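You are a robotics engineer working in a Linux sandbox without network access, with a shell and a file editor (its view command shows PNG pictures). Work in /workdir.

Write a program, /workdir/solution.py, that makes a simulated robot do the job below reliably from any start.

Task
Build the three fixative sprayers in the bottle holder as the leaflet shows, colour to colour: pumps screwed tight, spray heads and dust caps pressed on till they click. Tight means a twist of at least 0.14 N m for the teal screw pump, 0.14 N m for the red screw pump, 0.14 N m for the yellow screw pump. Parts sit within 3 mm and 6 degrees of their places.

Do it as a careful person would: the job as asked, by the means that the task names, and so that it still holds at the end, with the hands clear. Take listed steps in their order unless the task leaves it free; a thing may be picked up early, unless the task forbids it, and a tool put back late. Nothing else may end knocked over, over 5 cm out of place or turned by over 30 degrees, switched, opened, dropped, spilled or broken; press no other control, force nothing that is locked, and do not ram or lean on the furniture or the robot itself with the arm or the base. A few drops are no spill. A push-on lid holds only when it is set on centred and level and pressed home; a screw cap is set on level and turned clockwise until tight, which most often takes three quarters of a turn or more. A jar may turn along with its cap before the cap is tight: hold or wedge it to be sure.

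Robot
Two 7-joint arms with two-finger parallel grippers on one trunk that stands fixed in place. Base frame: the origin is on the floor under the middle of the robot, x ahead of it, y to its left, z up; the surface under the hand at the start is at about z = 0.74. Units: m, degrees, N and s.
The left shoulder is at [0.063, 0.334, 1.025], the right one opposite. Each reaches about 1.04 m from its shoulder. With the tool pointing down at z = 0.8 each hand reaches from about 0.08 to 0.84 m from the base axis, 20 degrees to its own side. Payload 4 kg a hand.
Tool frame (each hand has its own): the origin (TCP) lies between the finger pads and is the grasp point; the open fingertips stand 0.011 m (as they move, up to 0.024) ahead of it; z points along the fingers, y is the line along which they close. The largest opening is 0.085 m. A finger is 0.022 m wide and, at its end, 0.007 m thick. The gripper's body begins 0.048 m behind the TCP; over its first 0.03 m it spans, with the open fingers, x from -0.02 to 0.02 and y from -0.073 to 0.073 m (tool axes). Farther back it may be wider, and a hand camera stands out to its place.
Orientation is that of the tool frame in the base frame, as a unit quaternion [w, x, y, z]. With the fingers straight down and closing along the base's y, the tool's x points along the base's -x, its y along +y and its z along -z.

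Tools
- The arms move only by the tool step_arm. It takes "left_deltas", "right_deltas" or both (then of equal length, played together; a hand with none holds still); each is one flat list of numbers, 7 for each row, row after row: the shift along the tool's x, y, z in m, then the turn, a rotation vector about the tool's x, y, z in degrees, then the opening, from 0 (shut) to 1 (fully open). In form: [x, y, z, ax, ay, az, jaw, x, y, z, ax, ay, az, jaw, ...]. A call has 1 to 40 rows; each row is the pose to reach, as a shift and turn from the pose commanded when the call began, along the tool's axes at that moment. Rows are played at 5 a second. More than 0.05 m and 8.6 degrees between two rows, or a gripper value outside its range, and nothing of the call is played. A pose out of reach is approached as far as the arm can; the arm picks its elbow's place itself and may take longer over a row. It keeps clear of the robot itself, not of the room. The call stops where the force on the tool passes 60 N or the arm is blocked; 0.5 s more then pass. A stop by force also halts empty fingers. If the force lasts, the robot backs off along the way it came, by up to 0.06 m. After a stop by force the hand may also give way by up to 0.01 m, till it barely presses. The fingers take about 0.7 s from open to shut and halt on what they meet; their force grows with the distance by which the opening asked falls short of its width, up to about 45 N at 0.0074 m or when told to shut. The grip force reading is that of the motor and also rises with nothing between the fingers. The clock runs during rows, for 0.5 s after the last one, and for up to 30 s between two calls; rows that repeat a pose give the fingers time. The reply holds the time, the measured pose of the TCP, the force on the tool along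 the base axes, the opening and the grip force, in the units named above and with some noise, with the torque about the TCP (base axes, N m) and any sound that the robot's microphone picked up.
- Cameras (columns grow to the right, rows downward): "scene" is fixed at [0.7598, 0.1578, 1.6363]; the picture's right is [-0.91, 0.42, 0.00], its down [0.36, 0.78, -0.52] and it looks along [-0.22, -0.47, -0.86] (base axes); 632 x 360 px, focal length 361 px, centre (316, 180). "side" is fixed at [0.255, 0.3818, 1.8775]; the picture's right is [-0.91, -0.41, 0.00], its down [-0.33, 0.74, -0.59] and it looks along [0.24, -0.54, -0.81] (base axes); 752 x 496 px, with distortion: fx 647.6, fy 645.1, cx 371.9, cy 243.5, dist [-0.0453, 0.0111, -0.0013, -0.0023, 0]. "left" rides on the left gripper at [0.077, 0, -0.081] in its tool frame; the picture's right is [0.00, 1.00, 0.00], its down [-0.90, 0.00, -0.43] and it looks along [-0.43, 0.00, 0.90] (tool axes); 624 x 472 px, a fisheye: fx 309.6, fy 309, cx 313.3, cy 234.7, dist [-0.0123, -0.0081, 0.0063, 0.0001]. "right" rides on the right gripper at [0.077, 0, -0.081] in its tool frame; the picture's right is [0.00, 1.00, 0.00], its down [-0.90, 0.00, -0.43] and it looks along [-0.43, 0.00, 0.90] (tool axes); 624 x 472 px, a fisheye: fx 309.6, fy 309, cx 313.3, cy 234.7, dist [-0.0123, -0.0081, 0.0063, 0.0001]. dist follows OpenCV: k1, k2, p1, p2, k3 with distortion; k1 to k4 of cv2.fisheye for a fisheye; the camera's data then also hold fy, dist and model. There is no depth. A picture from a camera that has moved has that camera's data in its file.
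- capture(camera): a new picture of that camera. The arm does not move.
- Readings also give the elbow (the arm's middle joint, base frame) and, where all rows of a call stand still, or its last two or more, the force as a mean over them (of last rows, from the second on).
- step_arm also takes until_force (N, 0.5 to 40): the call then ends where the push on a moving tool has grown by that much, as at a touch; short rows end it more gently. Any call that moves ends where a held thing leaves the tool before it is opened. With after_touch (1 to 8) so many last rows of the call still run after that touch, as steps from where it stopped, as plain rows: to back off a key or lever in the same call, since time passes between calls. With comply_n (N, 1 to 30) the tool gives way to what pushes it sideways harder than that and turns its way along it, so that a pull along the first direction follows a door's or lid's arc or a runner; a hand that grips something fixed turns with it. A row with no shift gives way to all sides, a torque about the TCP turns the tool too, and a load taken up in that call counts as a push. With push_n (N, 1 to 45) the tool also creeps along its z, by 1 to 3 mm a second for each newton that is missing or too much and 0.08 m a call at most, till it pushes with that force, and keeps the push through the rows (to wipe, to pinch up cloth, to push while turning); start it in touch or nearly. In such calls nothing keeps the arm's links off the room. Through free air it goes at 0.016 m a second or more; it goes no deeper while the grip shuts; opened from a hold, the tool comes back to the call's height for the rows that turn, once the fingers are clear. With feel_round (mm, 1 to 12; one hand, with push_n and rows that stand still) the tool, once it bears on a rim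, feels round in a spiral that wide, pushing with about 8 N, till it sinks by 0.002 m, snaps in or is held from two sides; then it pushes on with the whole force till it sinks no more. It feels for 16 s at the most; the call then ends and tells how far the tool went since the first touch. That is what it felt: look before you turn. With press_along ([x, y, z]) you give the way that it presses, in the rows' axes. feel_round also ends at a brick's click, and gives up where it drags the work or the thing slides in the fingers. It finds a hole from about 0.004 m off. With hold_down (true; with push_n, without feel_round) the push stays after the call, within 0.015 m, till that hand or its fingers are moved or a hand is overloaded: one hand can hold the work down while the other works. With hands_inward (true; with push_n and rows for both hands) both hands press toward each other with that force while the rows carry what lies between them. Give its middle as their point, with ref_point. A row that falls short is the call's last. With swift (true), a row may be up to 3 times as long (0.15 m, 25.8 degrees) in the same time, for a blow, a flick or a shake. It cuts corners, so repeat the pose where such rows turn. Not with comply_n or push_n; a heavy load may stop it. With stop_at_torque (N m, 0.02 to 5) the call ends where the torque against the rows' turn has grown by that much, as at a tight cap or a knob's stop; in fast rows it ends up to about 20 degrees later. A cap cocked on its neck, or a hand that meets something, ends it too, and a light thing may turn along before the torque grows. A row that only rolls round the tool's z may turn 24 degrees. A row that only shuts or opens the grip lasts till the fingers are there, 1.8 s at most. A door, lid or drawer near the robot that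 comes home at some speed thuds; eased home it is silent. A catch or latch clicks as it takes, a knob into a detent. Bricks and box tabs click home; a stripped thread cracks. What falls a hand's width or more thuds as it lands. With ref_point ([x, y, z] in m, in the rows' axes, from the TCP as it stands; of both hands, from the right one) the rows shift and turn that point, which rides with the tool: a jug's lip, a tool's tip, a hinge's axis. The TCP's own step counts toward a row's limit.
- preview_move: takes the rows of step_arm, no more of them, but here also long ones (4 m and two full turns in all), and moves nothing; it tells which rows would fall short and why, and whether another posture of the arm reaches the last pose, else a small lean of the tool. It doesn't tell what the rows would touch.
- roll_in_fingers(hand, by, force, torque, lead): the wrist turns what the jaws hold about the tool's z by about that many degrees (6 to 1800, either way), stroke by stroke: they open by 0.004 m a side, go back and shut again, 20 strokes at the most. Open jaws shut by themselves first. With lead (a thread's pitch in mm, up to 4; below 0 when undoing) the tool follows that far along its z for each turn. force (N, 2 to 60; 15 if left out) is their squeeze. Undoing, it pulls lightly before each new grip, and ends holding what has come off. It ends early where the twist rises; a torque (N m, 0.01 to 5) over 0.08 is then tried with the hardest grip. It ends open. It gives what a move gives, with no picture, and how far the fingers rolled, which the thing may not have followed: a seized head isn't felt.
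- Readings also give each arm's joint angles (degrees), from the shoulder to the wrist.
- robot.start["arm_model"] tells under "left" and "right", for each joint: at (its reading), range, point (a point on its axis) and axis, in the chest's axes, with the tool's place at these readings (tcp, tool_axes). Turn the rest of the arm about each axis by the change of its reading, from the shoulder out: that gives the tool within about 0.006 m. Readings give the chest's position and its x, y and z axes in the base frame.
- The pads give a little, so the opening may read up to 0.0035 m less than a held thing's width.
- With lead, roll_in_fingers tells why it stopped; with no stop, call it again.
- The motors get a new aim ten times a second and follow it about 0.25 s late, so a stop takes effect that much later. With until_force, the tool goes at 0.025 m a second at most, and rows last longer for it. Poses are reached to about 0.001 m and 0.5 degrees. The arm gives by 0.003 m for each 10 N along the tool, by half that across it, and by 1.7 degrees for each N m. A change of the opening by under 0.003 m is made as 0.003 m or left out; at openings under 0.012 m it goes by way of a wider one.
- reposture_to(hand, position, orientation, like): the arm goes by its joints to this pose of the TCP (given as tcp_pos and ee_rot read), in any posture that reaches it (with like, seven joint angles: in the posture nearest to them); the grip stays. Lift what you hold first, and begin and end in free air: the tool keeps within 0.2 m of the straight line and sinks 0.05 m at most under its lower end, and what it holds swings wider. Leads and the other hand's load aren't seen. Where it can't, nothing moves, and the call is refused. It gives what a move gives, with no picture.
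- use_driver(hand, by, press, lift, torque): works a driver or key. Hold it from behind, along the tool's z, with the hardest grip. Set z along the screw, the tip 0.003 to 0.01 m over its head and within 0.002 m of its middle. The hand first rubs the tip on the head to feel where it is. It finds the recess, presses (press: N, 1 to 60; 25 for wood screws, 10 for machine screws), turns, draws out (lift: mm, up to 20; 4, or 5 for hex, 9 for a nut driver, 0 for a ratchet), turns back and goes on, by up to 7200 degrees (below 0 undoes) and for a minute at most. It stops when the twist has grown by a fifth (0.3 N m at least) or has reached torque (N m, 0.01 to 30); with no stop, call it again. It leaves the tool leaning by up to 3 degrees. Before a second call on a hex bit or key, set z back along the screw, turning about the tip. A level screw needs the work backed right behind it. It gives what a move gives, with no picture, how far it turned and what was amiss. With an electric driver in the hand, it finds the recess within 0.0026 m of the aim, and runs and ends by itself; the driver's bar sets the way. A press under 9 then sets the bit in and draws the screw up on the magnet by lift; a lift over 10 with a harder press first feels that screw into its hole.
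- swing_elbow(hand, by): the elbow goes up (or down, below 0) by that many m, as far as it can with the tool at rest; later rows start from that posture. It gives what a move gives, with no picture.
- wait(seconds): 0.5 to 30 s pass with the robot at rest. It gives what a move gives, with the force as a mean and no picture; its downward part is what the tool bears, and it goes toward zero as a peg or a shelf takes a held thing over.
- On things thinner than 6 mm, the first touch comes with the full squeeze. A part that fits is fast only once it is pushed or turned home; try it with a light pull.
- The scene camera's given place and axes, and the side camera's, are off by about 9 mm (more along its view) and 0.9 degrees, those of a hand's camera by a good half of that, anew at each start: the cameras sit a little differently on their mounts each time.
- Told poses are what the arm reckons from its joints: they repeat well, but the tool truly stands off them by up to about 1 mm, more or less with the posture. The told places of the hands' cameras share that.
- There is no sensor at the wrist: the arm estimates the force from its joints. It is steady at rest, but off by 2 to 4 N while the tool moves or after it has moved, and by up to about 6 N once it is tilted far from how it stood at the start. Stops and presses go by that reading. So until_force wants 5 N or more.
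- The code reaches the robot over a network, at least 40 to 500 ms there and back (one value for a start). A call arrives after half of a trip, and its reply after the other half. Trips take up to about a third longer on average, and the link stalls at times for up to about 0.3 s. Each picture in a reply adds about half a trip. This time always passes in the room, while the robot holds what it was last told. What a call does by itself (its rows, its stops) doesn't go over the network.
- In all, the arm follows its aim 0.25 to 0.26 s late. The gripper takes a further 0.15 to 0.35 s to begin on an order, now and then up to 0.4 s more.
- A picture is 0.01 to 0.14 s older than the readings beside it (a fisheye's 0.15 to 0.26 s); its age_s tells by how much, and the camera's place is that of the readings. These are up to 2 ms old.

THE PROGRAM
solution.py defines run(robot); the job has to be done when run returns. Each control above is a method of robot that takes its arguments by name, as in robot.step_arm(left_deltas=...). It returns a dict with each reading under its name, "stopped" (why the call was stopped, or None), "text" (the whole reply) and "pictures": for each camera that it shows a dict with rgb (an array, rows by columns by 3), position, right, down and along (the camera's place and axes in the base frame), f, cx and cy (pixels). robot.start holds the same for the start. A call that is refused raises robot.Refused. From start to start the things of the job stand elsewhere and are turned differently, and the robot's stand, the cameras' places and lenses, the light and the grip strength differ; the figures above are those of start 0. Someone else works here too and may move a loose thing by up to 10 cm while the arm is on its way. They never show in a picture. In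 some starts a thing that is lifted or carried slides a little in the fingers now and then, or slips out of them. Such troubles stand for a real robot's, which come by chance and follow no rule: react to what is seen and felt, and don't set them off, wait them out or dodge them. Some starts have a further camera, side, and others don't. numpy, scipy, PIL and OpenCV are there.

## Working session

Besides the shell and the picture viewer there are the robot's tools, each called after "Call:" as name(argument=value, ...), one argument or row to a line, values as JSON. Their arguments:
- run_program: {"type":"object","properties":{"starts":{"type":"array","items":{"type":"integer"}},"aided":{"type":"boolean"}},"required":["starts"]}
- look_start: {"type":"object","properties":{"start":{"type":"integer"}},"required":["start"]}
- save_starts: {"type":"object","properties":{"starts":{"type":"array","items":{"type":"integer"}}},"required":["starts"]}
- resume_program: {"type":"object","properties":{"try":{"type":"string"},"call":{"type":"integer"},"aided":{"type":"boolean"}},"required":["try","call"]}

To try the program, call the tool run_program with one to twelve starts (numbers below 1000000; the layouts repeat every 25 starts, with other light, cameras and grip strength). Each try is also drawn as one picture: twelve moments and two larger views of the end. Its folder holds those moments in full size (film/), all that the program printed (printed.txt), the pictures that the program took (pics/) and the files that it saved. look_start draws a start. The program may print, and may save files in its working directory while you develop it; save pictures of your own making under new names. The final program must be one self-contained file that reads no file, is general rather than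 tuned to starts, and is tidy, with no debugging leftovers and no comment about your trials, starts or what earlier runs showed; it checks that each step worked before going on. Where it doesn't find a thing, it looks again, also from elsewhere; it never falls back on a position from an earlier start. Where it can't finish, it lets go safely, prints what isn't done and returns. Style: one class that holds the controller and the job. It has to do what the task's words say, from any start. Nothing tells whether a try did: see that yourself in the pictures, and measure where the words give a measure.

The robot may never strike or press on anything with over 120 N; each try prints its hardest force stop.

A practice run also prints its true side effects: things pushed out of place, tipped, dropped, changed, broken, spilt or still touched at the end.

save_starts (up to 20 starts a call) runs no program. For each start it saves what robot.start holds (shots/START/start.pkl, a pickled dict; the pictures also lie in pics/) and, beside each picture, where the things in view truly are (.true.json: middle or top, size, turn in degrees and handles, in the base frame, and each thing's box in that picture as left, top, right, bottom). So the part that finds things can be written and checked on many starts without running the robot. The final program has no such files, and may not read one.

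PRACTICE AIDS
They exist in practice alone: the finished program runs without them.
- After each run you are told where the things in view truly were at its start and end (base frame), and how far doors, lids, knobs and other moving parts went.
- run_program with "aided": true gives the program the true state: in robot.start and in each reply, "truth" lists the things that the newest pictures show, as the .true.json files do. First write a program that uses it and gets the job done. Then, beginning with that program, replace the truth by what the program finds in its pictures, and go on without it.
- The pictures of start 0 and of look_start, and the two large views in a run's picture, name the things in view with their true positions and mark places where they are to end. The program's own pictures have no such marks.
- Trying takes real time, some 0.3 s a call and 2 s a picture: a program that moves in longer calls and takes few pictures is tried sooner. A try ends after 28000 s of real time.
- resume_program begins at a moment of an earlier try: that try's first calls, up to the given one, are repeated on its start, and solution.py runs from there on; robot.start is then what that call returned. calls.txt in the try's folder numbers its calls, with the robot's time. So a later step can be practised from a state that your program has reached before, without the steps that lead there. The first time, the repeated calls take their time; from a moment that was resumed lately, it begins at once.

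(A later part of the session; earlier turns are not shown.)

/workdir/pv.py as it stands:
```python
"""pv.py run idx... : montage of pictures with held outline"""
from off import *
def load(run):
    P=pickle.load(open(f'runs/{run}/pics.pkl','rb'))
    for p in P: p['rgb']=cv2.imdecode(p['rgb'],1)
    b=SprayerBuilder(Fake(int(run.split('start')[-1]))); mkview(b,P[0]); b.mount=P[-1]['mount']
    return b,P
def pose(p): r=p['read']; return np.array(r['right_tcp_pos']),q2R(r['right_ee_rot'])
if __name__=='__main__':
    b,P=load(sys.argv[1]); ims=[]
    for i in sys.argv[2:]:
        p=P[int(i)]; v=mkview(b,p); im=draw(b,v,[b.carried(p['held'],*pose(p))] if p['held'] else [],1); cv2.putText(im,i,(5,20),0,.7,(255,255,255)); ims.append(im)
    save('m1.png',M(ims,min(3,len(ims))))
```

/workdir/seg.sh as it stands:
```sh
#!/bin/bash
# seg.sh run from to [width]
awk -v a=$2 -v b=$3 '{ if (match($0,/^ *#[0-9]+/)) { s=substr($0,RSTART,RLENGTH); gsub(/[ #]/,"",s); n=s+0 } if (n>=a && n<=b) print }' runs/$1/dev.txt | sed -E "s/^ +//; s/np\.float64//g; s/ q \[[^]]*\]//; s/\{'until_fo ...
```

View /workdir/runs/033_start322/film.png

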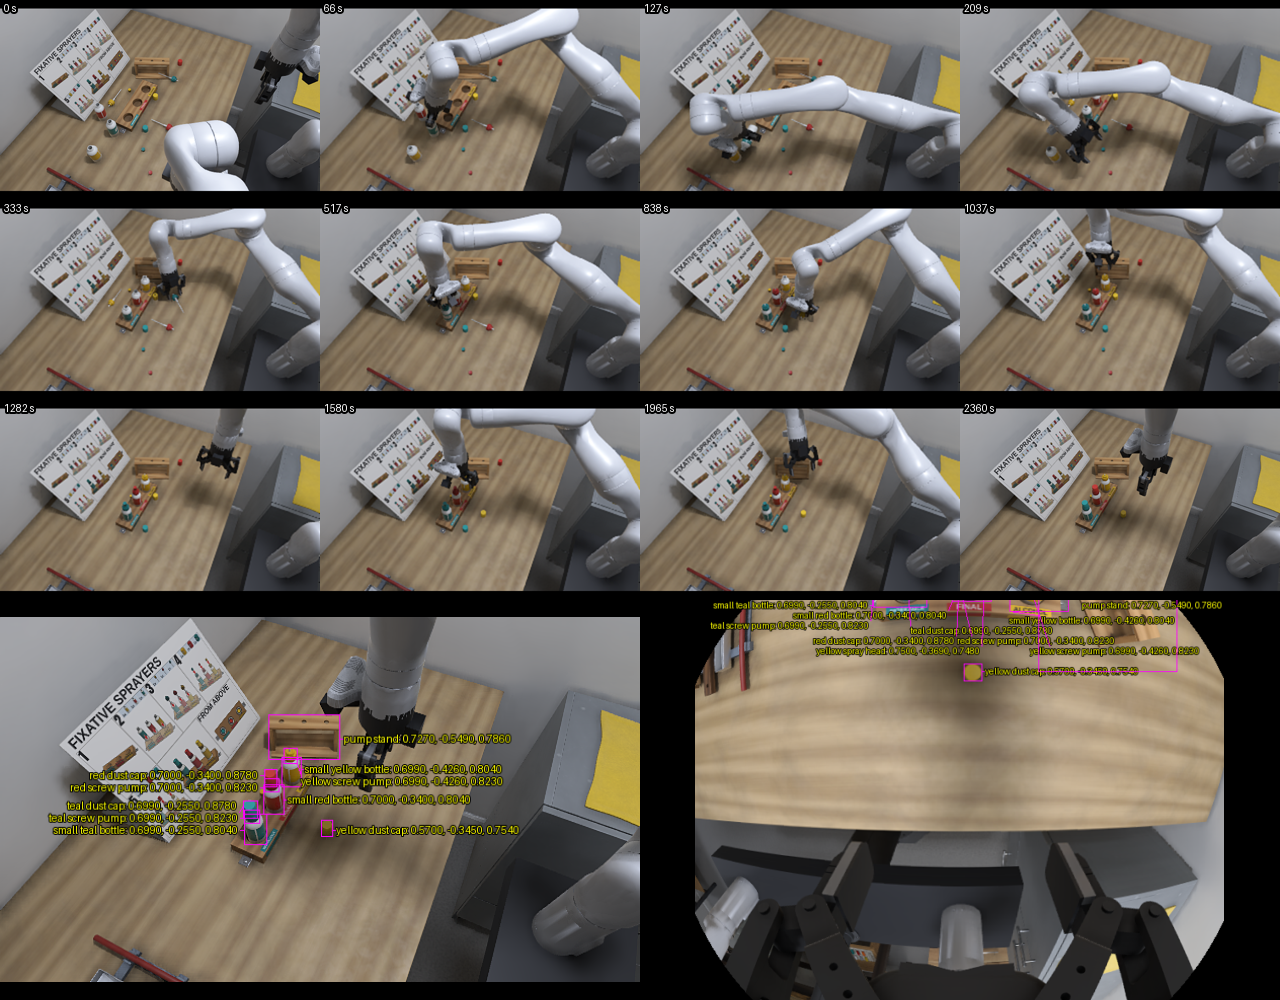

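```bash
cd /workdir && ./seg.sh 033_start322 532 704 210 | grep -v "step [0-9]* [0-9]" | grep -v PIC | head -120
```

```text
top head1 m 0.62 rise -0.0 socket off [ 0.5 -0.5 76.5] b[ 700 -340 804]t0 p[ 700 -340 823]t0 h[ 700 -340 880]t1
<inspect True 
<fit_part True 
>fit_part head 2
>plan head2 [ 0.7767 -0.3985 0.7469] ax [-0. -0. 1.] m 0.92 | err [-0.3 -0.5 -1.1] tilt 0/0
<plan pose [ 0.7767 -0.3985 0.767 ] z [ 0. 0. -1.] x [ 0.92 -0.38 0. ] w 0.014 open 0.032 gap 0.015 True 
>take
>confirm head2 [ 0.7767 -0.3985 0.7469] ax [-0. -0. 1.] m 0.92 | err [-0.3 -0.5 -1.1] tilt 0/0 .
<confirm head2 [ 0.7768 -0.3989 0.7469] ax [-0. 0. 1.] m 0.87 | err [-0.2 -0.9 -1.1] tilt 0/0 
#535 step 12 uf8 1148.0 [0.7769 -0.3993 0.7749] F [2.4 0.6 1.0] Tz 0.39 w 0.0328 ['stops so far: 1']
#536 step 3 uf8 1149.3 [0.7773 -0.3993 0.7671] F [1.4 -0.5 -0.2] Tz 0.18 w 0.0328 ['stops so far: 1']
<take True 
FORCED ('head' 2) [ 0.7502 -0.3701 0.9094]
<fit_part False 
>fit_part head 2
>search ('head' 2)
>find_parts [4] [1]
<find_parts None ['head2 [ 0.7499 -0.3697 0.7464] ax [ 0. -0. 1.] m 0.77 | err [-0.1 -0.7 -1.6] tilt 0/0']
>examine ('head' 2)
<examine False 
>find_parts [4] [1]
<find_parts None ['head2 [ 0.667 -0.4032 0.7768] ax [ 0. -0. 1.] m 0.76 | err [-83. -34.2 28.8] tilt 0/0']
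>examine ('head' 2)
>hollowness head2 [ 0.6665 -0.4069 0.7675] ax [0.03 0.68 0.73] m 0.49 | err [-83.5 -37.9 19.5] tilt 43/0 1 [3]
<hollowness 1.2218697 
>hollowness head2 [ 0.6665 -0.4069 0.7675] ax [0.03 0.68 0.73] m 0.49 | err [-83.5 -37.9 19.5] tilt 43/0 -1 [3]
<hollowness 1.12 
<examine True 
>find_parts [13] [1]
<find_parts None ['head2 [ 0.6668 -0.4062 0.7689] ax [ 0.03 0.94 -0.34] m 0.71 | err [-83.2 -37.2 20.9] tilt 110/0']
>examine ('head' 2)
>go_by_joints [ 0.627 -0.3718 0.8824] .
<go_by_joints False 
>hollowness head2 [ 0.6664 -0.4066 0.7678] ax [ 0.07 -0.71 0.7 ] m 0.64 | err [-83.6 -37.6 19.8] tilt 46/0 1 [3]
<hollowness 1.5337381 
>hollowness head2 [ 0.6664 -0.4066 0.7678] ax [ 0.07 -0.71 0.7 ] m 0.64 | err [-83.6 -37.6 19.8] tilt 46/0 -1 [3]
<hollowness 1.12 
<examine True 
>find_parts [22] [2]
<find_parts None ['head2 [ 0.6674 -0.4464 0.7734] ax [-0.07 0.93 -0.36] m 0.60 | err [-82.6 -77.4 25.4] tilt 111/0' 'cap2 [ 0.6437 -0.4143 0.7531] ax [-0. -0. 1.] m 0.78 | err [-0.3 -1.3 -0.9] tilt 0/0']
>examine ('head' 2)
>hollowness head2 [ 0.6667 -0.445 0.7734] ax [-0. -0. 1.] m 0.50 | err [-83.3 -76. 25.4] tilt 0/0 1 [3]
<hollowness 2.0842814 
>hollowness head2 [ 0.6667 -0.445 0.7734] ax [-0. -0. 1.] m 0.50 | err [-83.3 -76. 25.4] tilt 0/0 -1 [3]
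<hollowness 1.12 
<examine True 
<search True 
>plan head2 [ 0.6667 -0.445 0.7734] ax [ 0. 0. -1.] m 0.50 | err [-83.3 -76. 25.4] tilt 180/0
<plan pose [ 0.6582 -0.4515 0.7986] z [ 0.56 0.43 -0.71] x [0.56 0.43 0.71] w 0.014 open 0.032 gap 0.005 False 
>take
>confirm head2 [ 0.6667 -0.445 0.7734] ax [ 0. 0. -1.] m 0.50 | err [-83.3 -76. 25.4] tilt 180/0 .
<confirm head2 [ 0.6634 -0.4483 0.7734] ax [ 0. 0. -1.] m 0.42 | err [-86.6 -79.3 25.4] tilt 180/0 
<take False 
<fit_part False 
>fit_part head 2
>examine ('head' 2)
>hollowness head2 [ 0.6669 -0.4478 0.7748] ax [0.02 0.27 0.96] m 0.63 | err [-83.1 -78.8 26.8] tilt 16/0 1 [3]
<hollowness 2.0244966 
>hollowness head2 [ 0.6669 -0.4478 0.7748] ax [0.02 0.27 0.96] m 0.63 | err [-83.1 -78.8 26.8] tilt 16/0 -1 [3]
<hollowness 1.12 
<examine True 
>plan head2 [ 0.6669 -0.4478 0.7748] ax [-0.02 -0.27 -0.96] m 0.63 | err [-83.1 -78.8 26.8] tilt 164/0
<plan pose [ 0.6583 -0.4482 0.8003] z [ 0.54 0.22 -0.81] x [0.57 0.61 0.55] w 0.014 open 0.032 gap 0.005 False 
>take
>confirm head2 [ 0.6669 -0.4478 0.7748] ax [-0.02 -0.27 -0.96] m 0.63 | err [-83.1 -78.8 26.8] tilt 164/0 .
<confirm None 
<take False 
<fit_part False 
>fit_part head 2
>search ('head' 2)
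>find_parts [5] [2]
<find_parts None ['head2 [ 0.6668 -0.4063 0.7672] ax [ 0. 0.97 -0.24] m 0.73 | err [-83.2 -37.3 19.2] tilt 104/0' 'cap2 [ 0.6437 -0.4142 0.753 ] ax [-0. -0. 1.] m 0.84 | err [-0.3 -1.2 -1. ] tilt 0/0']
>examine ('head' 2)
>hollowness head2 [ 0.6666 -0.4058 0.766 ] ax [-0. 0.95 -0.32] m 0.64 | err [-83.4 -36.8 18. ] tilt 109/0 1 [3]
<hollowness 1.12 
>hollowness head2 [ 0.6666 -0.4058 0.766 ] ax [-0. 0.95 -0.32] m 0.64 | err [-83.4 -36.8 18. ] tilt 109/0 -1 [3]
<hollowness 1.2605251 
<examine True 
>inspect head 2
top head2 m 0.05 rise -0.2 socket off [ 0.4 -0.8 76.3] b[ 699 -426 804]t0 p[ 699 -426 823]t0 h[ 750 -369 748]t0
top head2 m 0.05 rise 1.5 socket off [ 0.3 -0.9 78. ] b[ 699 -426 804]t0 p[ 699 -426 823]t0 h[ 750 -369 748]t0
<inspect False 
>find_parts [14] [2]
<find_parts None ['head2 [ 0.6668 -0.4164 0.7765] ax [ 0. -0. 1.] m 0.51 | err [-83.2 -47.4 28.5] tilt 0/0' 'cap2 [ 0.6436 -0.4142 0.753 ] ax [-0. -0. 1.] m 0.85 | err [-0.4 -1.2 -1. ] tilt 0/0']
>examine ('head' 2)
>hollowness head2 [ 0.6669 -0.417 0.7719] ax [-0. -0. 1.] m 0.53 | err [-83.1 -48. 23.9] tilt 0/0 1 [3]
<hollowness 1.7525864 
>hollowness head2 [ 0.6669 -0.417 0.7719] ax [-0. -0. 1.] m 0.53 | err [-83.1 -48. 23.9] tilt 0/0 -1 [3]
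<hollowness 1.12 
<examine True 
>find_parts [23] [2]
<find_parts None ['head2 [ 0.6668 -0.4057 0.767 ] ax [-0. 0.93 -0.36] m 0.68 | err [-83.2 -36.7 19. ] tilt 111/0' 'cap2 [ 0.6436 -0.4142 0.753 ] ax [-0. -0. 1.] m 0.85 | err [-0.4 -1.2 -1. ] tilt 0/0']
>examine ('head' 2)
>hollowness head2 [ 0.6665 -0.4065 0.768 ] ax [ 0.06 -0.76 0.64] m 0.66 | err [-83.5 -37.5 20. ] tilt 50/0 1 [3]
<hollowness 1.5444072 
>hollowness head2 [ 0.6665 -0.4065 0.768 ] ax [ 0.06 -0.76 0.64] m 0.66 | err [-83.5 -37.5 20. ] tilt 50/0 -1 [3]
<hollowness 1.12 
<examine True 
<search True 
>plan head2 [ 0.6665 -0.4065 0.768 ] ax [-0.06 0.76 -0.64] m 0.66 | err [-83.5 -37.5 20. ] tilt 130/0
<plan None 
>make_room head2 [ 0.6665 -0.4065 0.768 ] ax [-0.06 0.76 -0.64] m 0.66 | err [-83.5 -37.5 20. ] tilt 130/0
>plan cap2 [ 0.6436 -0.4142 0.753 ] ax [-0. -0. 1.] m 0.85 | err [-0.4 -1.2 -1. ] tilt 0/0
<plan pose [ 0.6396 -0.4147 0.7856] z [ 0. 0. -1.] x [0.99 0.13 0. ] w 0.024 open 0.042 gap 0.004 False 
>take
>confirm cap2 [ 0.6436 -0.4142 0.753 ] ax [-0. -0. 1.] m 0.85 | err [-0.4 -1.2 -1. ] tilt 0/0 .
<confirm cap2 [ 0.6436 -0.4144 0.753 ] ax [-0. -0. 1.] m 0.67 | err [-0.4 -1.4 -1. ] tilt 0/0 
#695 step 12 uf8 1549.3 [0.6396 -0.4149 0.7932] F [1.1 -0.7 0.5] Tz 0.24 w 0.0425 ['stops so far: 1']
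#696 step 3 uf8 1550.6 [0.64 -0.4151 0.7851] F [1.8 1.1 0.6] Tz 0.3 w 0.0425 ['stops so far: 1']
<take True 
>put_down
#701 step 12 uf6 1561.9 [0.5665 -0.3443 0.7851] F [1.3 -0.2 0.6] Tz 0.29 w 0.0249 stopped in row 12 force
<put_down None 
<make_room None 
<fit_part False 
>fit_part head 2
>plan head2 [ 0.6665 -0.4065 0.768 ] ax [-0.06 0.76 -0.64] m 0.66 | err [-83.5 -37.5 20. ] tilt 130/0
<plan None 
>make_room head2 [ 0.6665 -0.4065 0.768 ] ax [-0.06 0.76 -0.64] m 0.66 | err [-83.5 -37.5 20. ] tilt 130/0
<make_room None 
```

```bash
cd /workdir && ./seg.sh 033_start322 196 262 260 | grep -v "^[<>]bear" | head -90
```

```text
#196 step 2 uf8 475.0 [0.6996 -0.2565 0.8906] F [1.3 -0.1 0.8] Tz 0.2 w 0.0348 
#197 step 4 477.1 [0.6997 -0.2563 0.8909] F [1.3 0.0 3.3] Tz 0.18 w 0.0191 
<grip_step True 
>stroke 45 0.0
#198 step 2 478.2 [0.6998 -0.2561 0.8909] F [1.2 0.1 7.7] Tz 0.18 w 0.0191 
#199 step 2 479.3 [0.6997 -0.2563 0.8909] F [1.7 0.0 12.8] Tz 0.18 w 0.0191 
#200 step 2 480.4 [0.6998 -0.2561 0.8908] F [0.5 -0.7 18.6] Tz 0.18 w 0.0191 
#201 step 2 481.5 [0.6998 -0.2562 0.8908] F [-1.8 -0.4 24.0] Tz 0.19 w 0.0191 
#202 step 2 482.6 [0.6997 -0.2562 0.8907] F [-1.9 0.0 29.4] Tz 0.16 w 0.0191 
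#203 step 2 483.7 [0.7 -0.2562 0.8907] F [-3.1 -0.2 34.3] Tz 0.23 w 0.0191 
#204 step 2 484.8 [0.7 -0.256 0.8907] F [-2.3 0.0 39.4] Tz 0.24 w 0.0191 
#205 step 2 485.9 [0.6999 -0.2561 0.8906] F [-2.2 1.2 44.3] Tz 0.25 w 0.0191 
#206 step 2 487.0 [0.6999 -0.2562 0.8906] F [-1.5 1.8 47.8] Tz 0.32 w 0.0191 
#207 step 6 pn45 489.8 [0.7006 -0.256 0.8919] F [-3.4 1.2 46.5] Tz 0.34 w 0.0165 
#208 step 6 pn45 492.3 [0.7002 -0.2565 0.8936] F [-2.4 1.4 44.6] Tz 0.22 w 0.0097 
#209 step 6 pn45 494.3 [0.699 -0.2552 0.8939] F [-7.9 1.4 46.5] Tz 0.5 w 0.0092 
#210 step 6 pn45 496.2 [0.701 -0.2553 0.894] F [-5.6 0.9 45.5] Tz 0.28 w 0.0092 
#211 step 6 pn45 498.1 [0.7023 -0.2579 0.8942] F [0.3 -0.5 2.4] Tz 0.09 w 0.0141 stopped in row 5 (right hand): the held thing left the tool; the commanded 
<stroke ((-inf) (0.8942)) 
#212 step 4 500.4 [0.7018 -0.2583 0.8943] F [1.0 -0.5 -0.7] Tz 0.15 w 0.0348 
#213 step 2 501.5 [0.7 -0.2556 0.899] F [1.1 -0.3 -0.8] Tz 0.13 w 0.0348 
#214 step 5 504.3 [0.7006 -0.2562 0.8992] F [1.0 0.4 0.4] Tz 0.16 w 0.0348 
#215 step 5 506.9 [0.7003 -0.2559 0.8991] F [0.4 -0.2 0.0] Tz 0.1 w 0.0348 
>grip_step [ 0.6998 -0.2559 0.8947] .
#216 step 2 uf8 508.0 [0.6997 -0.2557 0.8946] F [0.7 -0.7 0.5] Tz 0.16 w 0.0348 
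#217 step 4 510.1 [0.6998 -0.2556 0.8947] F [0.5 -0.8 0.4] Tz 0.17 w 0.0108 
#218 step 4 512.0 [0.6998 -0.2556 0.8947] F [0.6 -0.8 0.5] Tz 0.16 w 0.0348 
#219 step 2 uf8 513.1 [0.7 -0.256 0.8922] F [0.8 0.4 1.0] Tz 0.14 w 0.0348 
#220 step 4 515.2 [0.6998 -0.2551 0.894] F [0.3 0.9 4.2] Tz 0.1 w 0.0108 
#221 step 4 517.1 [0.7003 -0.2564 0.8921] F [0.1 0.0 0.9] Tz 0.23 w 0.0348 
#222 step 2 uf8 518.2 [0.6993 -0.2554 0.89] F [0.5 -0.7 0.6] Tz 0.26 w 0.0348 
#223 step 4 520.1 [0.6993 -0.2555 0.8899] F [0.6 -0.7 0.7] Tz 0.24 w 0.0196 
<grip_step True 
>stroke 45 -0.003
#224 step 2 521.2 [0.6995 -0.2552 0.8899] F [0.3 -0.5 6.1] Tz 0.25 w 0.0196 
#225 step 2 522.3 [0.6996 -0.255 0.8898] F [-0.2 -0.5 11.4] Tz 0.29 w 0.0196 
#226 step 2 523.3 [0.6993 -0.2549 0.8895] F [0.3 0.8 16.0] Tz 0.33 w 0.0196 
#227 step 2 524.5 [0.6994 -0.2551 0.8894] F [-0.9 2.8 21.1] Tz 0.31 w 0.0196 
#228 step 2 525.6 [0.6996 -0.2554 0.8883] F [0.9 3.6 24.9] Tz 0.29 w 0.0196 
#229 step 2 526.7 [0.6998 -0.2559 0.8872] F [1.6 4.5 27.0] Tz 0.29 w 0.0196 
#230 step 2 527.8 [0.6992 -0.2565 0.8871] F [3.3 5.3 31.8] Tz 0.26 w 0.0196 
#231 step 2 528.9 [0.6996 -0.2553 0.8867] F [2.7 5.7 37.4] Tz 0.15 w 0.0196 
#232 step 2 530.0 [0.6995 -0.2555 0.8867] F [3.7 5.3 41.5] Tz 0.35 w 0.0196 
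#233 step 2 531.1 [0.6996 -0.2556 0.8866] F [2.8 5.9 45.6] Tz 0.33 w 0.0196 
#234 step 2 532.2 [0.6971 -0.2561 0.8869] F [6.1 5.5 44.5] Tz 0.31 w 0.0196 
#235 step 6 pn45 535.0 [0.6983 -0.2564 0.8866] F [7.1 4.3 44.9] Tz 0.55 w 0.0196 
#236 step 6 pn45 536.9 [0.6988 -0.2563 0.8865] F [7.3 3.9 44.1] Tz 0.55 w 0.0196 
#237 step 6 pn45 538.8 [0.6996 -0.2563 0.8866] F [6.8 5.0 43.9] Tz 0.49 w 0.0196 
#238 step 6 pn45 540.8 [0.7 -0.2563 0.8865] F [5.7 4.5 45.3] Tz 0.54 w 0.0196 
#239 step 6 pn45 543.3 [0.7 -0.2566 0.8867] F [-0.1 -0.1 2.4] Tz 0.23 w 0.0196 stopped in row 6 (right hand): the arm was blocked; the commanded pose is n ['stops so far: 1']
<stroke ((-inf) (0.8867)) 
#240 step 4 545.1 [0.7001 -0.2563 0.8857] F [0.7 -0.3 0.1] Tz 0.14 w 0.0352 ['stops so far: 1']
#241 step 2 546.2 [0.7001 -0.2564 0.8925] F [0.7 -0.5 -0.5] Tz 0.0 w 0.0352 ['stops so far: 1']
#242 step 5 548.9 [0.7004 -0.2567 0.8934] F [1.0 0.4 -0.2] Tz 0.11 w 0.0352 ['stops so far: 1']
#243 step 5 551.6 [0.6998 -0.2568 0.8925] F [0.7 -1.1 -1.1] Tz 0.19 w 0.0352 ['stops so far: 1']
>grip_step [ 0.6998 -0.2559 0.8872] .
#244 step 3 uf8 552.9 [0.7003 -0.2546 0.8877] F [1.0 -0.6 1.0] Tz 0.23 w 0.0352 ['stops so far: 1']
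#245 step 4 555.0 [0.7003 -0.2548 0.8878] F [0.9 -0.8 0.8] Tz 0.2 w 0.0191 ['stops so far: 1']
<grip_step True 
>stroke 45 0.003
#246 step 2 556.1 [0.7004 -0.2549 0.8878] F [0.0 -1.3 6.5] Tz 0.22 w 0.0191 ['stops so far: 1']
#247 step 2 557.2 [0.7006 -0.255 0.8878] F [-1.2 -1.5 11.9] Tz 0.23 w 0.0191 ['stops so far: 1']
#248 step 2 558.3 [0.7003 -0.2547 0.8878] F [-0.7 -1.8 16.5] Tz 0.26 w 0.0191 ['stops so far: 1']
#249 step 2 559.4 [0.7003 -0.2547 0.8877] F [-1.8 -2.3 22.0] Tz 0.24 w 0.0191 ['stops so far: 1']
#250 step 2 560.5 [0.7008 -0.2547 0.8878] F [-3.7 -2.0 26.9] Tz 0.15 w 0.0191 ['stops so far: 1']
#251 step 2 561.6 [0.7001 -0.2553 0.8874] F [-3.0 -2.3 31.3] Tz 0.25 w 0.0196 ['stops so far: 1']
#252 step 2 562.6 [0.7 -0.2553 0.8869] F [-3.0 -4.2 36.0] Tz 0.27 w 0.0196 ['stops so far: 1']
#253 step 2 563.7 [0.7006 -0.255 0.8869] F [-3.8 -4.6 42.8] Tz 0.25 w 0.0196 ['stops so far: 1']
#254 step 2 564.8 [0.7005 -0.2548 0.8869] F [-3.0 -5.3 44.7] Tz 0.27 w 0.0196 ['stops so far: 1']
#255 step 2 565.9 [0.7017 -0.2537 0.887] F [-6.2 -4.9 44.4] Tz 0.16 w 0.0196 ['stops so far: 1']
#256 step 6 pn45 569.1 [0.7012 -0.2535 0.8868] F [-7.4 -4.3 46.3] Tz 0.55 w 0.0196 ['stops so far: 1']
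#257 step 6 pn45 571.1 [0.7016 -0.2532 0.8869] F [-6.9 -5.3 46.2] Tz 0.5 w 0.0196 ['stops so far: 1']
#258 step 6 pn45 573.0 [0.7025 -0.2532 0.887] F [-8.6 -3.4 44.4] Tz 0.61 w 0.0196 ['stops so far: 1']
#259 step 6 pn45 575.0 [0.702 -0.2533 0.8868] F [-9.5 -4.4 46.7] Tz 0.61 w 0.0196 ['stops so far: 1']
#260 step 6 pn45 577.0 [0.7022 -0.2533 0.8869] F [-8.5 -4.5 44.8] Tz 0.64 w 0.0196 ['stops so far: 1']
#261 step 6 pn45 579.0 [0.7026 -0.2534 0.8869] F [-10.4 -3.8 45.8] Tz 0.43 w 0.0196 ['stops so far: 1']
#262 step 4 580.5 [0.7009 -0.2545 0.8869] F [1.1 0.8 3.7] Tz 0.1 w 0.0191 ['stops so far: 1']
<stroke ((0.5725) (0.8869)) 
```

```bash
cd /workdir && ./seg.sh 033_start322 541 572 200 | head -70; cat t14.py; cat fl.py
```

```text
#541 step 4 1158.8 [0.7502 -0.3701 0.9084] F [1.3 0.1 0.6] Tz 0.24 w 0.0297 ['heard: thud' 'stops so far: 1']
#542 step 4 1160.9 [0.7502 -0.3701 0.9084] F [1.5 0.3 0.6] Tz 0.26 w 0.0073 ['stops so far: 1']
<fit_part False 
>fit_part head 2
>search ('head' 2)
#543 step 13 1164.3 [0.7235 -0.4336 0.9438] F [1.8 -0.8 -0.5] Tz 0.13 w 0.0851 ['stops so far: 1']
#544 PIC 66
#545 step 17 1168.7 [0.7342 -0.3694 0.9549] F [1.3 -0.7 0.9] Tz 0.25 w 0.0851 ['stops so far: 1']
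#546 PIC 67
#547 step 17 1173.1 [0.7336 -0.3033 0.9433] F [2.0 0.5 -0.4] Tz 0.1 w 0.0851 ['stops so far: 1']
#548 PIC 68
#549 step 24 1178.9 [0.64 -0.409 0.9094] F [2.4 -0.2 -1.3] Tz 0.17 w 0.0851 ['stops so far: 1']
#550 PIC 69
>find_parts [4] [1]
<find_parts None ['head2 [ 0.7499 -0.3697 0.7464] ax [ 0. -0. 1.] m 0.77 | err [-0.1 -0.7 -1.6] tilt 0/0']
>examine ('head' 2)
#551 step 13 1187.5 [0.7494 -0.3685 0.8915] F [1.3 -0.6 -0.6] Tz 0.23 w 0.0851 ['stops so far: 1']
#552 PIC 70
<examine False 
>find_parts [4] [1]
<find_parts None ['head2 [ 0.667 -0.4032 0.7768] ax [ 0. -0. 1.] m 0.76 | err [-83. -34.2 28.8] tilt 0/0']
>examine ('head' 2)
#553 step 19 1197.6 [0.6674 -0.498 0.8902] F [2.2 -0.2 0.2] Tz 0.29 w 0.0851 ['stops so far: 1']
#554 PIC 71
#555 step 21 1202.9 [0.6392 -0.4028 0.8533] F [1.4 -0.5 0.7] Tz 0.28 w 0.0851 ['stops so far: 1']
#556 PIC 72
#557 step 24 1208.7 [0.6275 -0.3167 0.8905] F [1.1 -0.5 -0.3] Tz 0.22 w 0.0851 ['stops so far: 1']
#558 PIC 73
>hollowness head2 [ 0.6665 -0.4069 0.7675] ax [0.03 0.68 0.73] m 0.49 | err [-83.5 -37.9 19.5] tilt 43/0 1 [3]
<hollowness 1.2218697 
>hollowness head2 [ 0.6665 -0.4069 0.7675] ax [0.03 0.68 0.73] m 0.49 | err [-83.5 -37.9 19.5] tilt 43/0 -1 [3]
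<hollowness 1.12 
<examine True 
#559 step 25 1214.9 [0.5907 -0.5343 0.9897] F [1.0 0.2 -0.7] Tz 0.06 w 0.0851 ['stops so far: 1']
#560 step 9 1217.3 [0.5796 -0.6001 1.0184] F [1.3 1.3 -0.2] Tz 0.07 w 0.0851 ['stops so far: 1']
#561 PIC 74
#562 step 11 1220.5 [0.5807 -0.35 1.0184] F [0.9 -0.5 -0.3] Tz 0.17 w 0.0851 ['stops so far: 1']
#563 PIC 75
#564 step 11 1223.8 [0.5805 -0.1 1.0188] F [1.4 0.6 -0.5] Tz 0.13 w 0.0851 ['stops so far: 1']
#565 PIC 76
#566 step 17 1228.2 [0.6001 -0.05 1.0192] F [1.5 -0.1 0.6] Tz 0.17 w 0.0851 ['stops so far: 1']
#567 PIC 77
#568 step 12 1231.6 [0.5995 -0.3297 1.02] F [2.0 0.4 -0.3] Tz 0.19 w 0.0851 ['stops so far: 1']
#569 PIC 78
#570 step 11 1234.8 [0.6018 -0.6003 1.019] F [1.5 -0.4 0.2] Tz 0.18 w 0.0851 ['stops so far: 1']
#571 PIC 79
#572 step 17 1239.3 [0.5795 -0.5497 1.0183] F [1.7 -0.4 -0.6] Tz 0.17 w 0.0851 ['stops so far: 1']
"""replay every logged close look with the present examine"""
from fl import *
from pv import load
import re
def ex(b,key,centre,axis,V):
    b.parts={key:b.part(*key,centre,axis)}; b.lost_at={key:centre}; b.refuted=[]; it=iter([V,[],[]]); b.close_view=lambda *a: next(it)
    ok=b.examine(key); return b.parts.get(key)
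if sys.argv[1]=='f':
    b=pickle.load(open('wf.pkl','rb')); P=load_final('031_start313'); key=('head',2)
    for ids,c in (((65,66),(.665,.053,.749)),((122,123),(.665,.053,.749)),((75,76,77),(.615,-.405,.778)),((87,88,89),(.615,-.447,.778)),((94,95,96),(.615,-.408,.778)),((101,102,103),(.615,-.447,.778)),((104,105,106),(.615,-.405,.778)),((129,130,131),(.615,-.405,.778))):
        p=ex(b,key,np.array(c),UP,[mkview(b,P[i]) for i in ids]); print(ids,p and (p.centre,p.axes[:,2],round(p.match,2)))
        if p and c[1]>0: print('   ',b.plan(p))
    sys.exit()
for d in sorted(glob.glob(sys.argv[1])):
    run=d[5:]; T=open(d+'/dev.txt').read()
    blocks=list(re.finditer(r">examine \('(\w+)', (\d)\)(.*?)<examine (\w+)(.{0,600})",T,re.S))
    blocks=[m for m in re.finditer(r">examine \('(\w+)', (\d)\)(.*?)<examine (\w+)",T,re.S)]
    if not blocks or not os.path.exists(d+'/pics.pkl'): continue
    b,P=load(run); h=re.search(r'holder \[([^\]]*)\] \(([^)]*)\)',T); b.holder=b.fixture('holder',np.array(h.group(1).split(),float),0,eval(h.group(2))); b.table=b.holder.centre[2]-.03
    for m in blocks:
        key=(m.group(1),int(m.group(2))); ids=[int(x) for x in re.findall(r'PIC (\d+)',m.group(3))]
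        n=re.search(r'>plan %s%d \[([^\]]*)\] ax \[([^\]]*)\] m (\S+)'%key,T[m.end():m.end()+300])
        if not n or not ids: continue
        th=[t for i in ids for t in P[i]['truth'] or [] if t['name']==NAME[key[0]]%COLOURS[key[1]]]
        c,a=np.array(n.group(1).split(),float),np.array(n.group(2).split(),float)
        p=ex(b,key,c,a,[mkview(b,P[i]) for i in ids])
        if not th: continue
        t=th[-1]; e0=np.linalg.norm(tcentre(b.part(*key,c,a))-t['centre'])*1e3; d0=abs(angle_between(a,UP)-t['tilt'])
        e1,d1=(np.linalg.norm(tcentre(p)-t['centre'])*1e3,abs(angle_between(p.axes[:,2],UP)-t['tilt'])) if p else (999,999)
        print(run,key[0],len(ids),f"old m {n.group(3)} e {e0:.1f} d {d0:.0f} | new m {p.match if p else 0:.2f} e {e1:.1f} d {d1:.0f} tilt {t['tilt']}")
"""load the pictures of an unaided final run in the form of pics.pkl"""
from off import *
import json
def load_final(run):
    Q=pickle.load(open('runs/032_start313/pics.pkl','rb'))[0]; r=Q['read']; R=q2R(r['right_ee_rot']); A=np.array([Q['right'],Q['down'],Q['along']])@R; o=(np.array(Q['position'])-r['right_tcp_pos'])@R
    P=[]
    for f in sorted(glob.glob(f'runs/{run}/pics/*_right.json'))[1:]:
        p=json.load(open(f)); p['rgb']=cv2.imread(f[:-4]+'png')[...,::-1].copy(); p['id']=os.path.basename(f)[:3]
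        Rt=Rotation.from_matrix(np.array([p['right'],p['down'],p['along']]).T@A); x,y,z,w=Rt.as_quat()
        p['read']=dict(right_tcp_pos=np.array(p['position'])-Rt.as_matrix()@o,right_ee_rot=[w,x,y,z],right_width=0.085); P.append(p)
    return P
def world_final(run):
    P=load_final(run); b=SprayerBuilder(Fake(int(run.split('start')[-1]))); V=[mkview(b,p) for p in P[:13]]
    b.holder=b.find_holder(V[:9]); b.calibrate(V); b.wall=b.find_wall(V); b.stand,b.leaflet=b.find_stand(V),b.find_leaflet(V); b.find_clutter(V); b.find_parts(V,ALL)
    places=np.array([t.centre[:2] for t in (b.holder,*b.parts.values())]); b.region=places.min(0)-.01,places.max(0)+.01; b.robot=None
    return b,P
if __name__=='__main__':
    b,P=world_final(sys.argv[1]); pickle.dump(b,open('wf.pkl','wb')); print(b.clutter)
    for i,p in enumerate(P):
        if i>60:
            o=np.array(p['position']); a=np.array(p['along']); print(i,p['id'],p['read']['right_tcp_pos'].round(2),'aim',(o+a*(0.76-o[2])/a[2])[:2].round(2),'d18',(o+0.18*a).round(2))
```

```bash
cd /workdir && ./seg.sh 033_start305 436 472 230 | grep -v "step [0-9]* [0-9]" | head -50;  ./seg.sh 033_start305 612 640 230 | grep -v PIC | head -60
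```

```text
FORCED ('head' 0) [ 0.608 -0.1421 0.9143]
<fit_part False 
>fit_part head 0
>search ('head' 0)
#440 PIC 68
#442 PIC 69
#444 PIC 70
#446 PIC 71
#448 PIC 72
>find_parts [5] [1]
<find_parts None ['head0 [0.8072 0.1091 0.7469] ax [-0.76 0.65 -0.04] m 0.90 | err [-0.8 -1.9 -0.1] tilt 92/90']
>examine ('head' 0)
#450 PIC 73
#452 PIC 74
#454 PIC 75
>hollowness head0 [0.8083 0.1102 0.7457] ax [-0.93 0.36 0.1 ] m 0.81 | err [ 0.3 -0.8 -1.3] tilt 84/90 1 [3]
<hollowness 1.12 
>hollowness head0 [0.8083 0.1102 0.7457] ax [-0.93 0.36 0.1 ] m 0.81 | err [ 0.3 -0.8 -1.3] tilt 84/90 -1 [3]
<hollowness 1.12 
<examine True 
<search True 
>plan head0 [0.8083 0.1102 0.7457] ax [-0.93 0.36 0.1 ] m 0.81 | err [ 0.3 -0.8 -1.3] tilt 84/90
<plan None 
>make_room head0 [0.8083 0.1102 0.7457] ax [-0.93 0.36 0.1 ] m 0.81 | err [ 0.3 -0.8 -1.3] tilt 84/90
<make_room None 
<fit_part False 
>fit_part head 0
>search ('head' 0)
#457 PIC 76
#459 PIC 77
#461 PIC 78
#463 PIC 79
#465 PIC 80
>find_parts [5] [1]
<find_parts None ['head0 [0.8075 0.1108 0.7465] ax [-0.83 0.56 -0.01] m 0.92 | err [-0.5 -0.2 -0.5] tilt 90/90']
>examine ('head' 0)
#467 PIC 81
#469 PIC 82
#471 PIC 83
>hollowness head0 [0.8078 0.1112 0.7468] ax [-0.86 0.52 0.01] m 0.71 | err [-0.2 0.2 -0.2] tilt 89/90 1 [3]
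<hollowness 2.1332946 
>hollowness head0 [0.8078 0.1112 0.7468] ax [-0.86 0.52 0.01] m 0.71 | err [-0.2 0.2 -0.2] tilt 89/90 -1 [3]
<hollowness 1.12 
<examine True 
<search True 
>plan head0 [0.8078 0.1112 0.7468] ax [ 0.86 -0.52 -0.01] m 0.71 | err [-0.2 0.2 -0.2] tilt 91/90
<plan None 
>make_room head0 [0.8078 0.1112 0.7468] ax [ 0.86 -0.52 -0.01] m 0.71 | err [-0.2 0.2 -0.2] tilt 91/90
<make_room None 
<fit_part False 
#612 step 15 1413.2 [0.6514 0.0196 0.8179] F [2.0 0.8 -0.4] Tz -0.09 w 0.0852 
>hollowness head0 [0.8102 0.1115 0.7454] ax [-0.57 0.8 -0.2 ] m 0.84 | err [ 2.2 0.5 -1.6] tilt 102/90 1 [3]
<hollowness 1.5592676 
>hollowness head0 [0.8102 0.1115 0.7454] ax [-0.57 0.8 -0.2 ] m 0.84 | err [ 2.2 0.5 -1.6] tilt 102/90 -1 [3]
<hollowness 1.12 
<examine True 
<search True 
>plan head0 [0.8102 0.1115 0.7454] ax [ 0.57 -0.8 0.2 ] m 0.84 | err [ 2.2 0.5 -1.6] tilt 78/90
<plan None 
>make_room head0 [0.8102 0.1115 0.7454] ax [ 0.57 -0.8 0.2 ] m 0.84 | err [ 2.2 0.5 -1.6] tilt 78/90
<make_room None 
<fit_part False 
>fit_part head 0
>search ('head' 0)
#614 step 25 1419.4 [0.6693 -0.0095 0.9114] F [0.4 0.1 0.2] Tz 0.04 w 0.0852 
#615 step 10 1422.0 [0.6731 -0.0198 0.9432] F [0.4 0.3 0.0] Tz -0.07 w 0.0852 
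#617 step 17 1426.2 [0.7205 0.0599 0.9543] F [1.3 -1.4 0.1] Tz -0.01 w 0.0852 
#619 step 17 1430.5 [0.6106 0.0362 0.9439] F [1.1 1.1 -0.2] Tz -0.06 w 0.0852 
#621 step 24 1436.1 [0.6356 -0.0519 0.9075] F [1.2 0.6 0.0] Tz -0.02 w 0.0852 
#623 step 18 1440.6 [0.5442 -0.0366 0.9096] F [0.5 0.2 0.4] Tz -0.01 w 0.0852 
>find_parts [5] [1]
<find_parts None ['head0 [0.8077 0.111 0.7464] ax [-0.82 0.57 -0.02] m 0.94 | err [-0.3 -0. -0.6] tilt 91/90']
>examine ('head' 0)
#625 step 17 1449.5 [0.6057 0.001 0.8182] F [0.1 0.5 0.6] Tz -0.01 w 0.0852 
#627 step 19 1454.1 [0.5597 -0.0444 0.8178] F [0.4 -1.3 -0.8] Tz -0.03 w 0.0852 
#629 step 15 1458.0 [0.657 0.0247 0.818] F [1.5 -1.8 0.0] Tz 0.02 w 0.0852 
>hollowness head0 [0.8093 0.1104 0.7456] ax [-0.57 -0.36 0.74] m 0.76 | err [ 1.3 -0.6 -1.4] tilt 43/90 1 [3]
<hollowness 0.9751048 
>hollowness head0 [0.8093 0.1104 0.7456] ax [-0.57 -0.36 0.74] m 0.76 | err [ 1.3 -0.6 -1.4] tilt 43/90 -1 [3]
<hollowness 1.12 
<examine True 
<search True 
>plan head0 [0.8093 0.1104 0.7456] ax [-0.57 -0.36 0.74] m 0.76 | err [ 1.3 -0.6 -1.4] tilt 43/90
<plan pose [0.8056 0.1019 0.7729] z [ 0.35 0.35 -0.87] x [0.9 0.12 0.41] w 0.014 open 0.032 gap 0.004 False 
>take
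#631 step 22 1463.6 [0.7844 0.0815 0.8254] F [1.7 1.1 -0.7] Tz 0.11 w 0.032 
>confirm head0 [0.8093 0.1104 0.7456] ax [-0.57 -0.36 0.74] m 0.76 | err [ 1.3 -0.6 -1.4] tilt 43/90 .
<confirm head0 [0.8081 0.1127 0.7456] ax [-0.55 -0.39 0.74] m 0.44 | err [ 0.1 1.7 -1.4] tilt 42/90 
#633 step 12 uf8 1466.8 [0.8028 0.1013 0.7786] F [1.7 0.3 -0.3] Tz 0.07 w 0.032 
#634 step 3 uf8 1468.0 [0.8049 0.1041 0.773] F [1.2 0.7 -0.5] Tz 0.0 w 0.032 
#635 step 4 1470.0 [0.805 0.1041 0.7735] F [2.4 0.4 0.2] Tz 0.06 w 0.0065 
#636 step 4 1472.0 [0.8048 0.1041 0.7733] F [2.7 0.5 -1.1] Tz 0.12 w 0.0325 
#637 step 4 1473.6 [0.7851 0.0826 0.8257] F [1.7 0.7 -1.3] Tz 0.03 w 0.0325 
<take False 
<fit_part False 
>fit_part head 0
>search ('head' 0)
#638 step 19 1478.6 [0.6735 -0.0181 0.9429] F [1.0 0.4 -1.2] Tz 0.01 w 0.0852 
#640 step 17 1482.8 [0.7195 0.0618 0.9547] F [1.0 0.9 -1.1] Tz -0.2 w 0.0852 
```

```bash
cd /workdir && cat pv.py off.py | head -80; python3 - <<'E'
import pickle,cv2,numpy as np
P=pickle.load(open('runs/033_start322/pics.pkl','rb'))
im=[cv2.imdecode(P[i]['rgb'],1)[...,::-1] for i in (67,68,70,71)]
cv2.imwrite('m1.png',np.vstack([np.hstack(im[:2]),np.hstack(im[2:])]))
E
```

```text
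"""pv.py run idx... : montage of pictures with held outline"""
from off import *
def load(run):
    P=pickle.load(open(f'runs/{run}/pics.pkl','rb'))
    for p in P: p['rgb']=cv2.imdecode(p['rgb'],1)
    b=SprayerBuilder(Fake(int(run.split('start')[-1]))); mkview(b,P[0]); b.mount=P[-1]['mount']
    return b,P
def pose(p): r=p['read']; return np.array(r['right_tcp_pos']),q2R(r['right_ee_rot'])
if __name__=='__main__':
    b,P=load(sys.argv[1]); ims=[]
    for i in sys.argv[2:]:
        p=P[int(i)]; v=mkview(b,p); im=draw(b,v,[b.carried(p['held'],*pose(p))] if p['held'] else [],1); cv2.putText(im,i,(5,20),0,.7,(255,255,255)); ims.append(im)
    save('m1.png',M(ims,min(3,len(ims))))
"""offline harness"""
import pickle,glob,numpy as np,cv2,time,os,sys
np.set_printoptions(precision=3,suppress=True,linewidth=200)
src=''.join(open(f).read() for f in sorted(glob.glob('/workdir/src/[a-y]_*.py')))
if not os.path.exists('/workdir/core.py') or open('/workdir/core.py').read()!=src: open(f'/workdir/core{os.getpid()}','w').write(src); os.replace(f'/workdir/core{os.getpid()}','/workdir/core.py')
from core import *
def q2R(q): return Rotation.from_quat([q[1],q[2],q[3],q[0]]).as_matrix()
class Fake:
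    def __init__(s,n): s.start=pickle.load(open(f'/workdir/shots/{n%25}/start.pkl','rb'))
def mkview(b,p):
    r=p['read']; return b.make_view(p,np.array(r['right_tcp_pos']),q2R(r['right_ee_rot']),r['right_width'])
def setup(run):
    L=pickle.load(open(run+'/log.pkl','rb')); b=SprayerBuilder(Fake(int(run.split('start')[-1])))
    th={t['name']:t for p in L for t in (p['truth'] or [])}
    return b,L,th
def draw(b,view,things,scale=2,im=None):
    if im is None: im=cv2.resize(view.rgb.clip(0,255).astype(np.uint8),None,fx=scale,fy=scale,interpolation=cv2.INTER_CUBIC)
    for t in things:
        if t is None: continue
        P=b.outline(t,view.origin)[0]
        for u,v in (b.project(view,P)+.5)*scale-.5:
            if 0<u<im.shape[1] and 0<v<im.shape[0]: cv2.circle(im,(int(round(u)),int(round(v))),1 if scale>2 else 0,(255,0,255) if scale>2 else (0,0,255),-1)
    return im
def save(f,im): cv2.imwrite(f,np.ascontiguousarray(np.clip(im,0,255).astype(np.uint8)[...,::-1]))
def M(ims,cols):
    ims=list(ims)+[ims[0]*0]*(-len(ims)%cols)
    return np.vstack([np.hstack(ims[i:i+cols]) for i in range(0,len(ims),cols)])
NAME={'bottle':'small %s bottle','pump':'%s screw pump','head':'%s spray head','cap':'%s dust cap'}
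ALL=[(k,c) for k in PROFILES for c in range(3)]
def tcentre(p): return p.centre+p.axes[:,2]*{'bottle':0.0005,'pump':-0.03075}.get(p.kind,0)
def world(run):
    b,L,th=setup(run); V=[mkview(b,p) for p in L]
    b.holder=b.find_holder(V[:9]); b.calibrate(V); b.stand=b.find_stand(V); b.leaflet=b.find_leaflet(V); return b,V,th
RUNS=sorted(glob.glob('runs/018_*'),key=lambda r:int(r.split('start')[1]))
```

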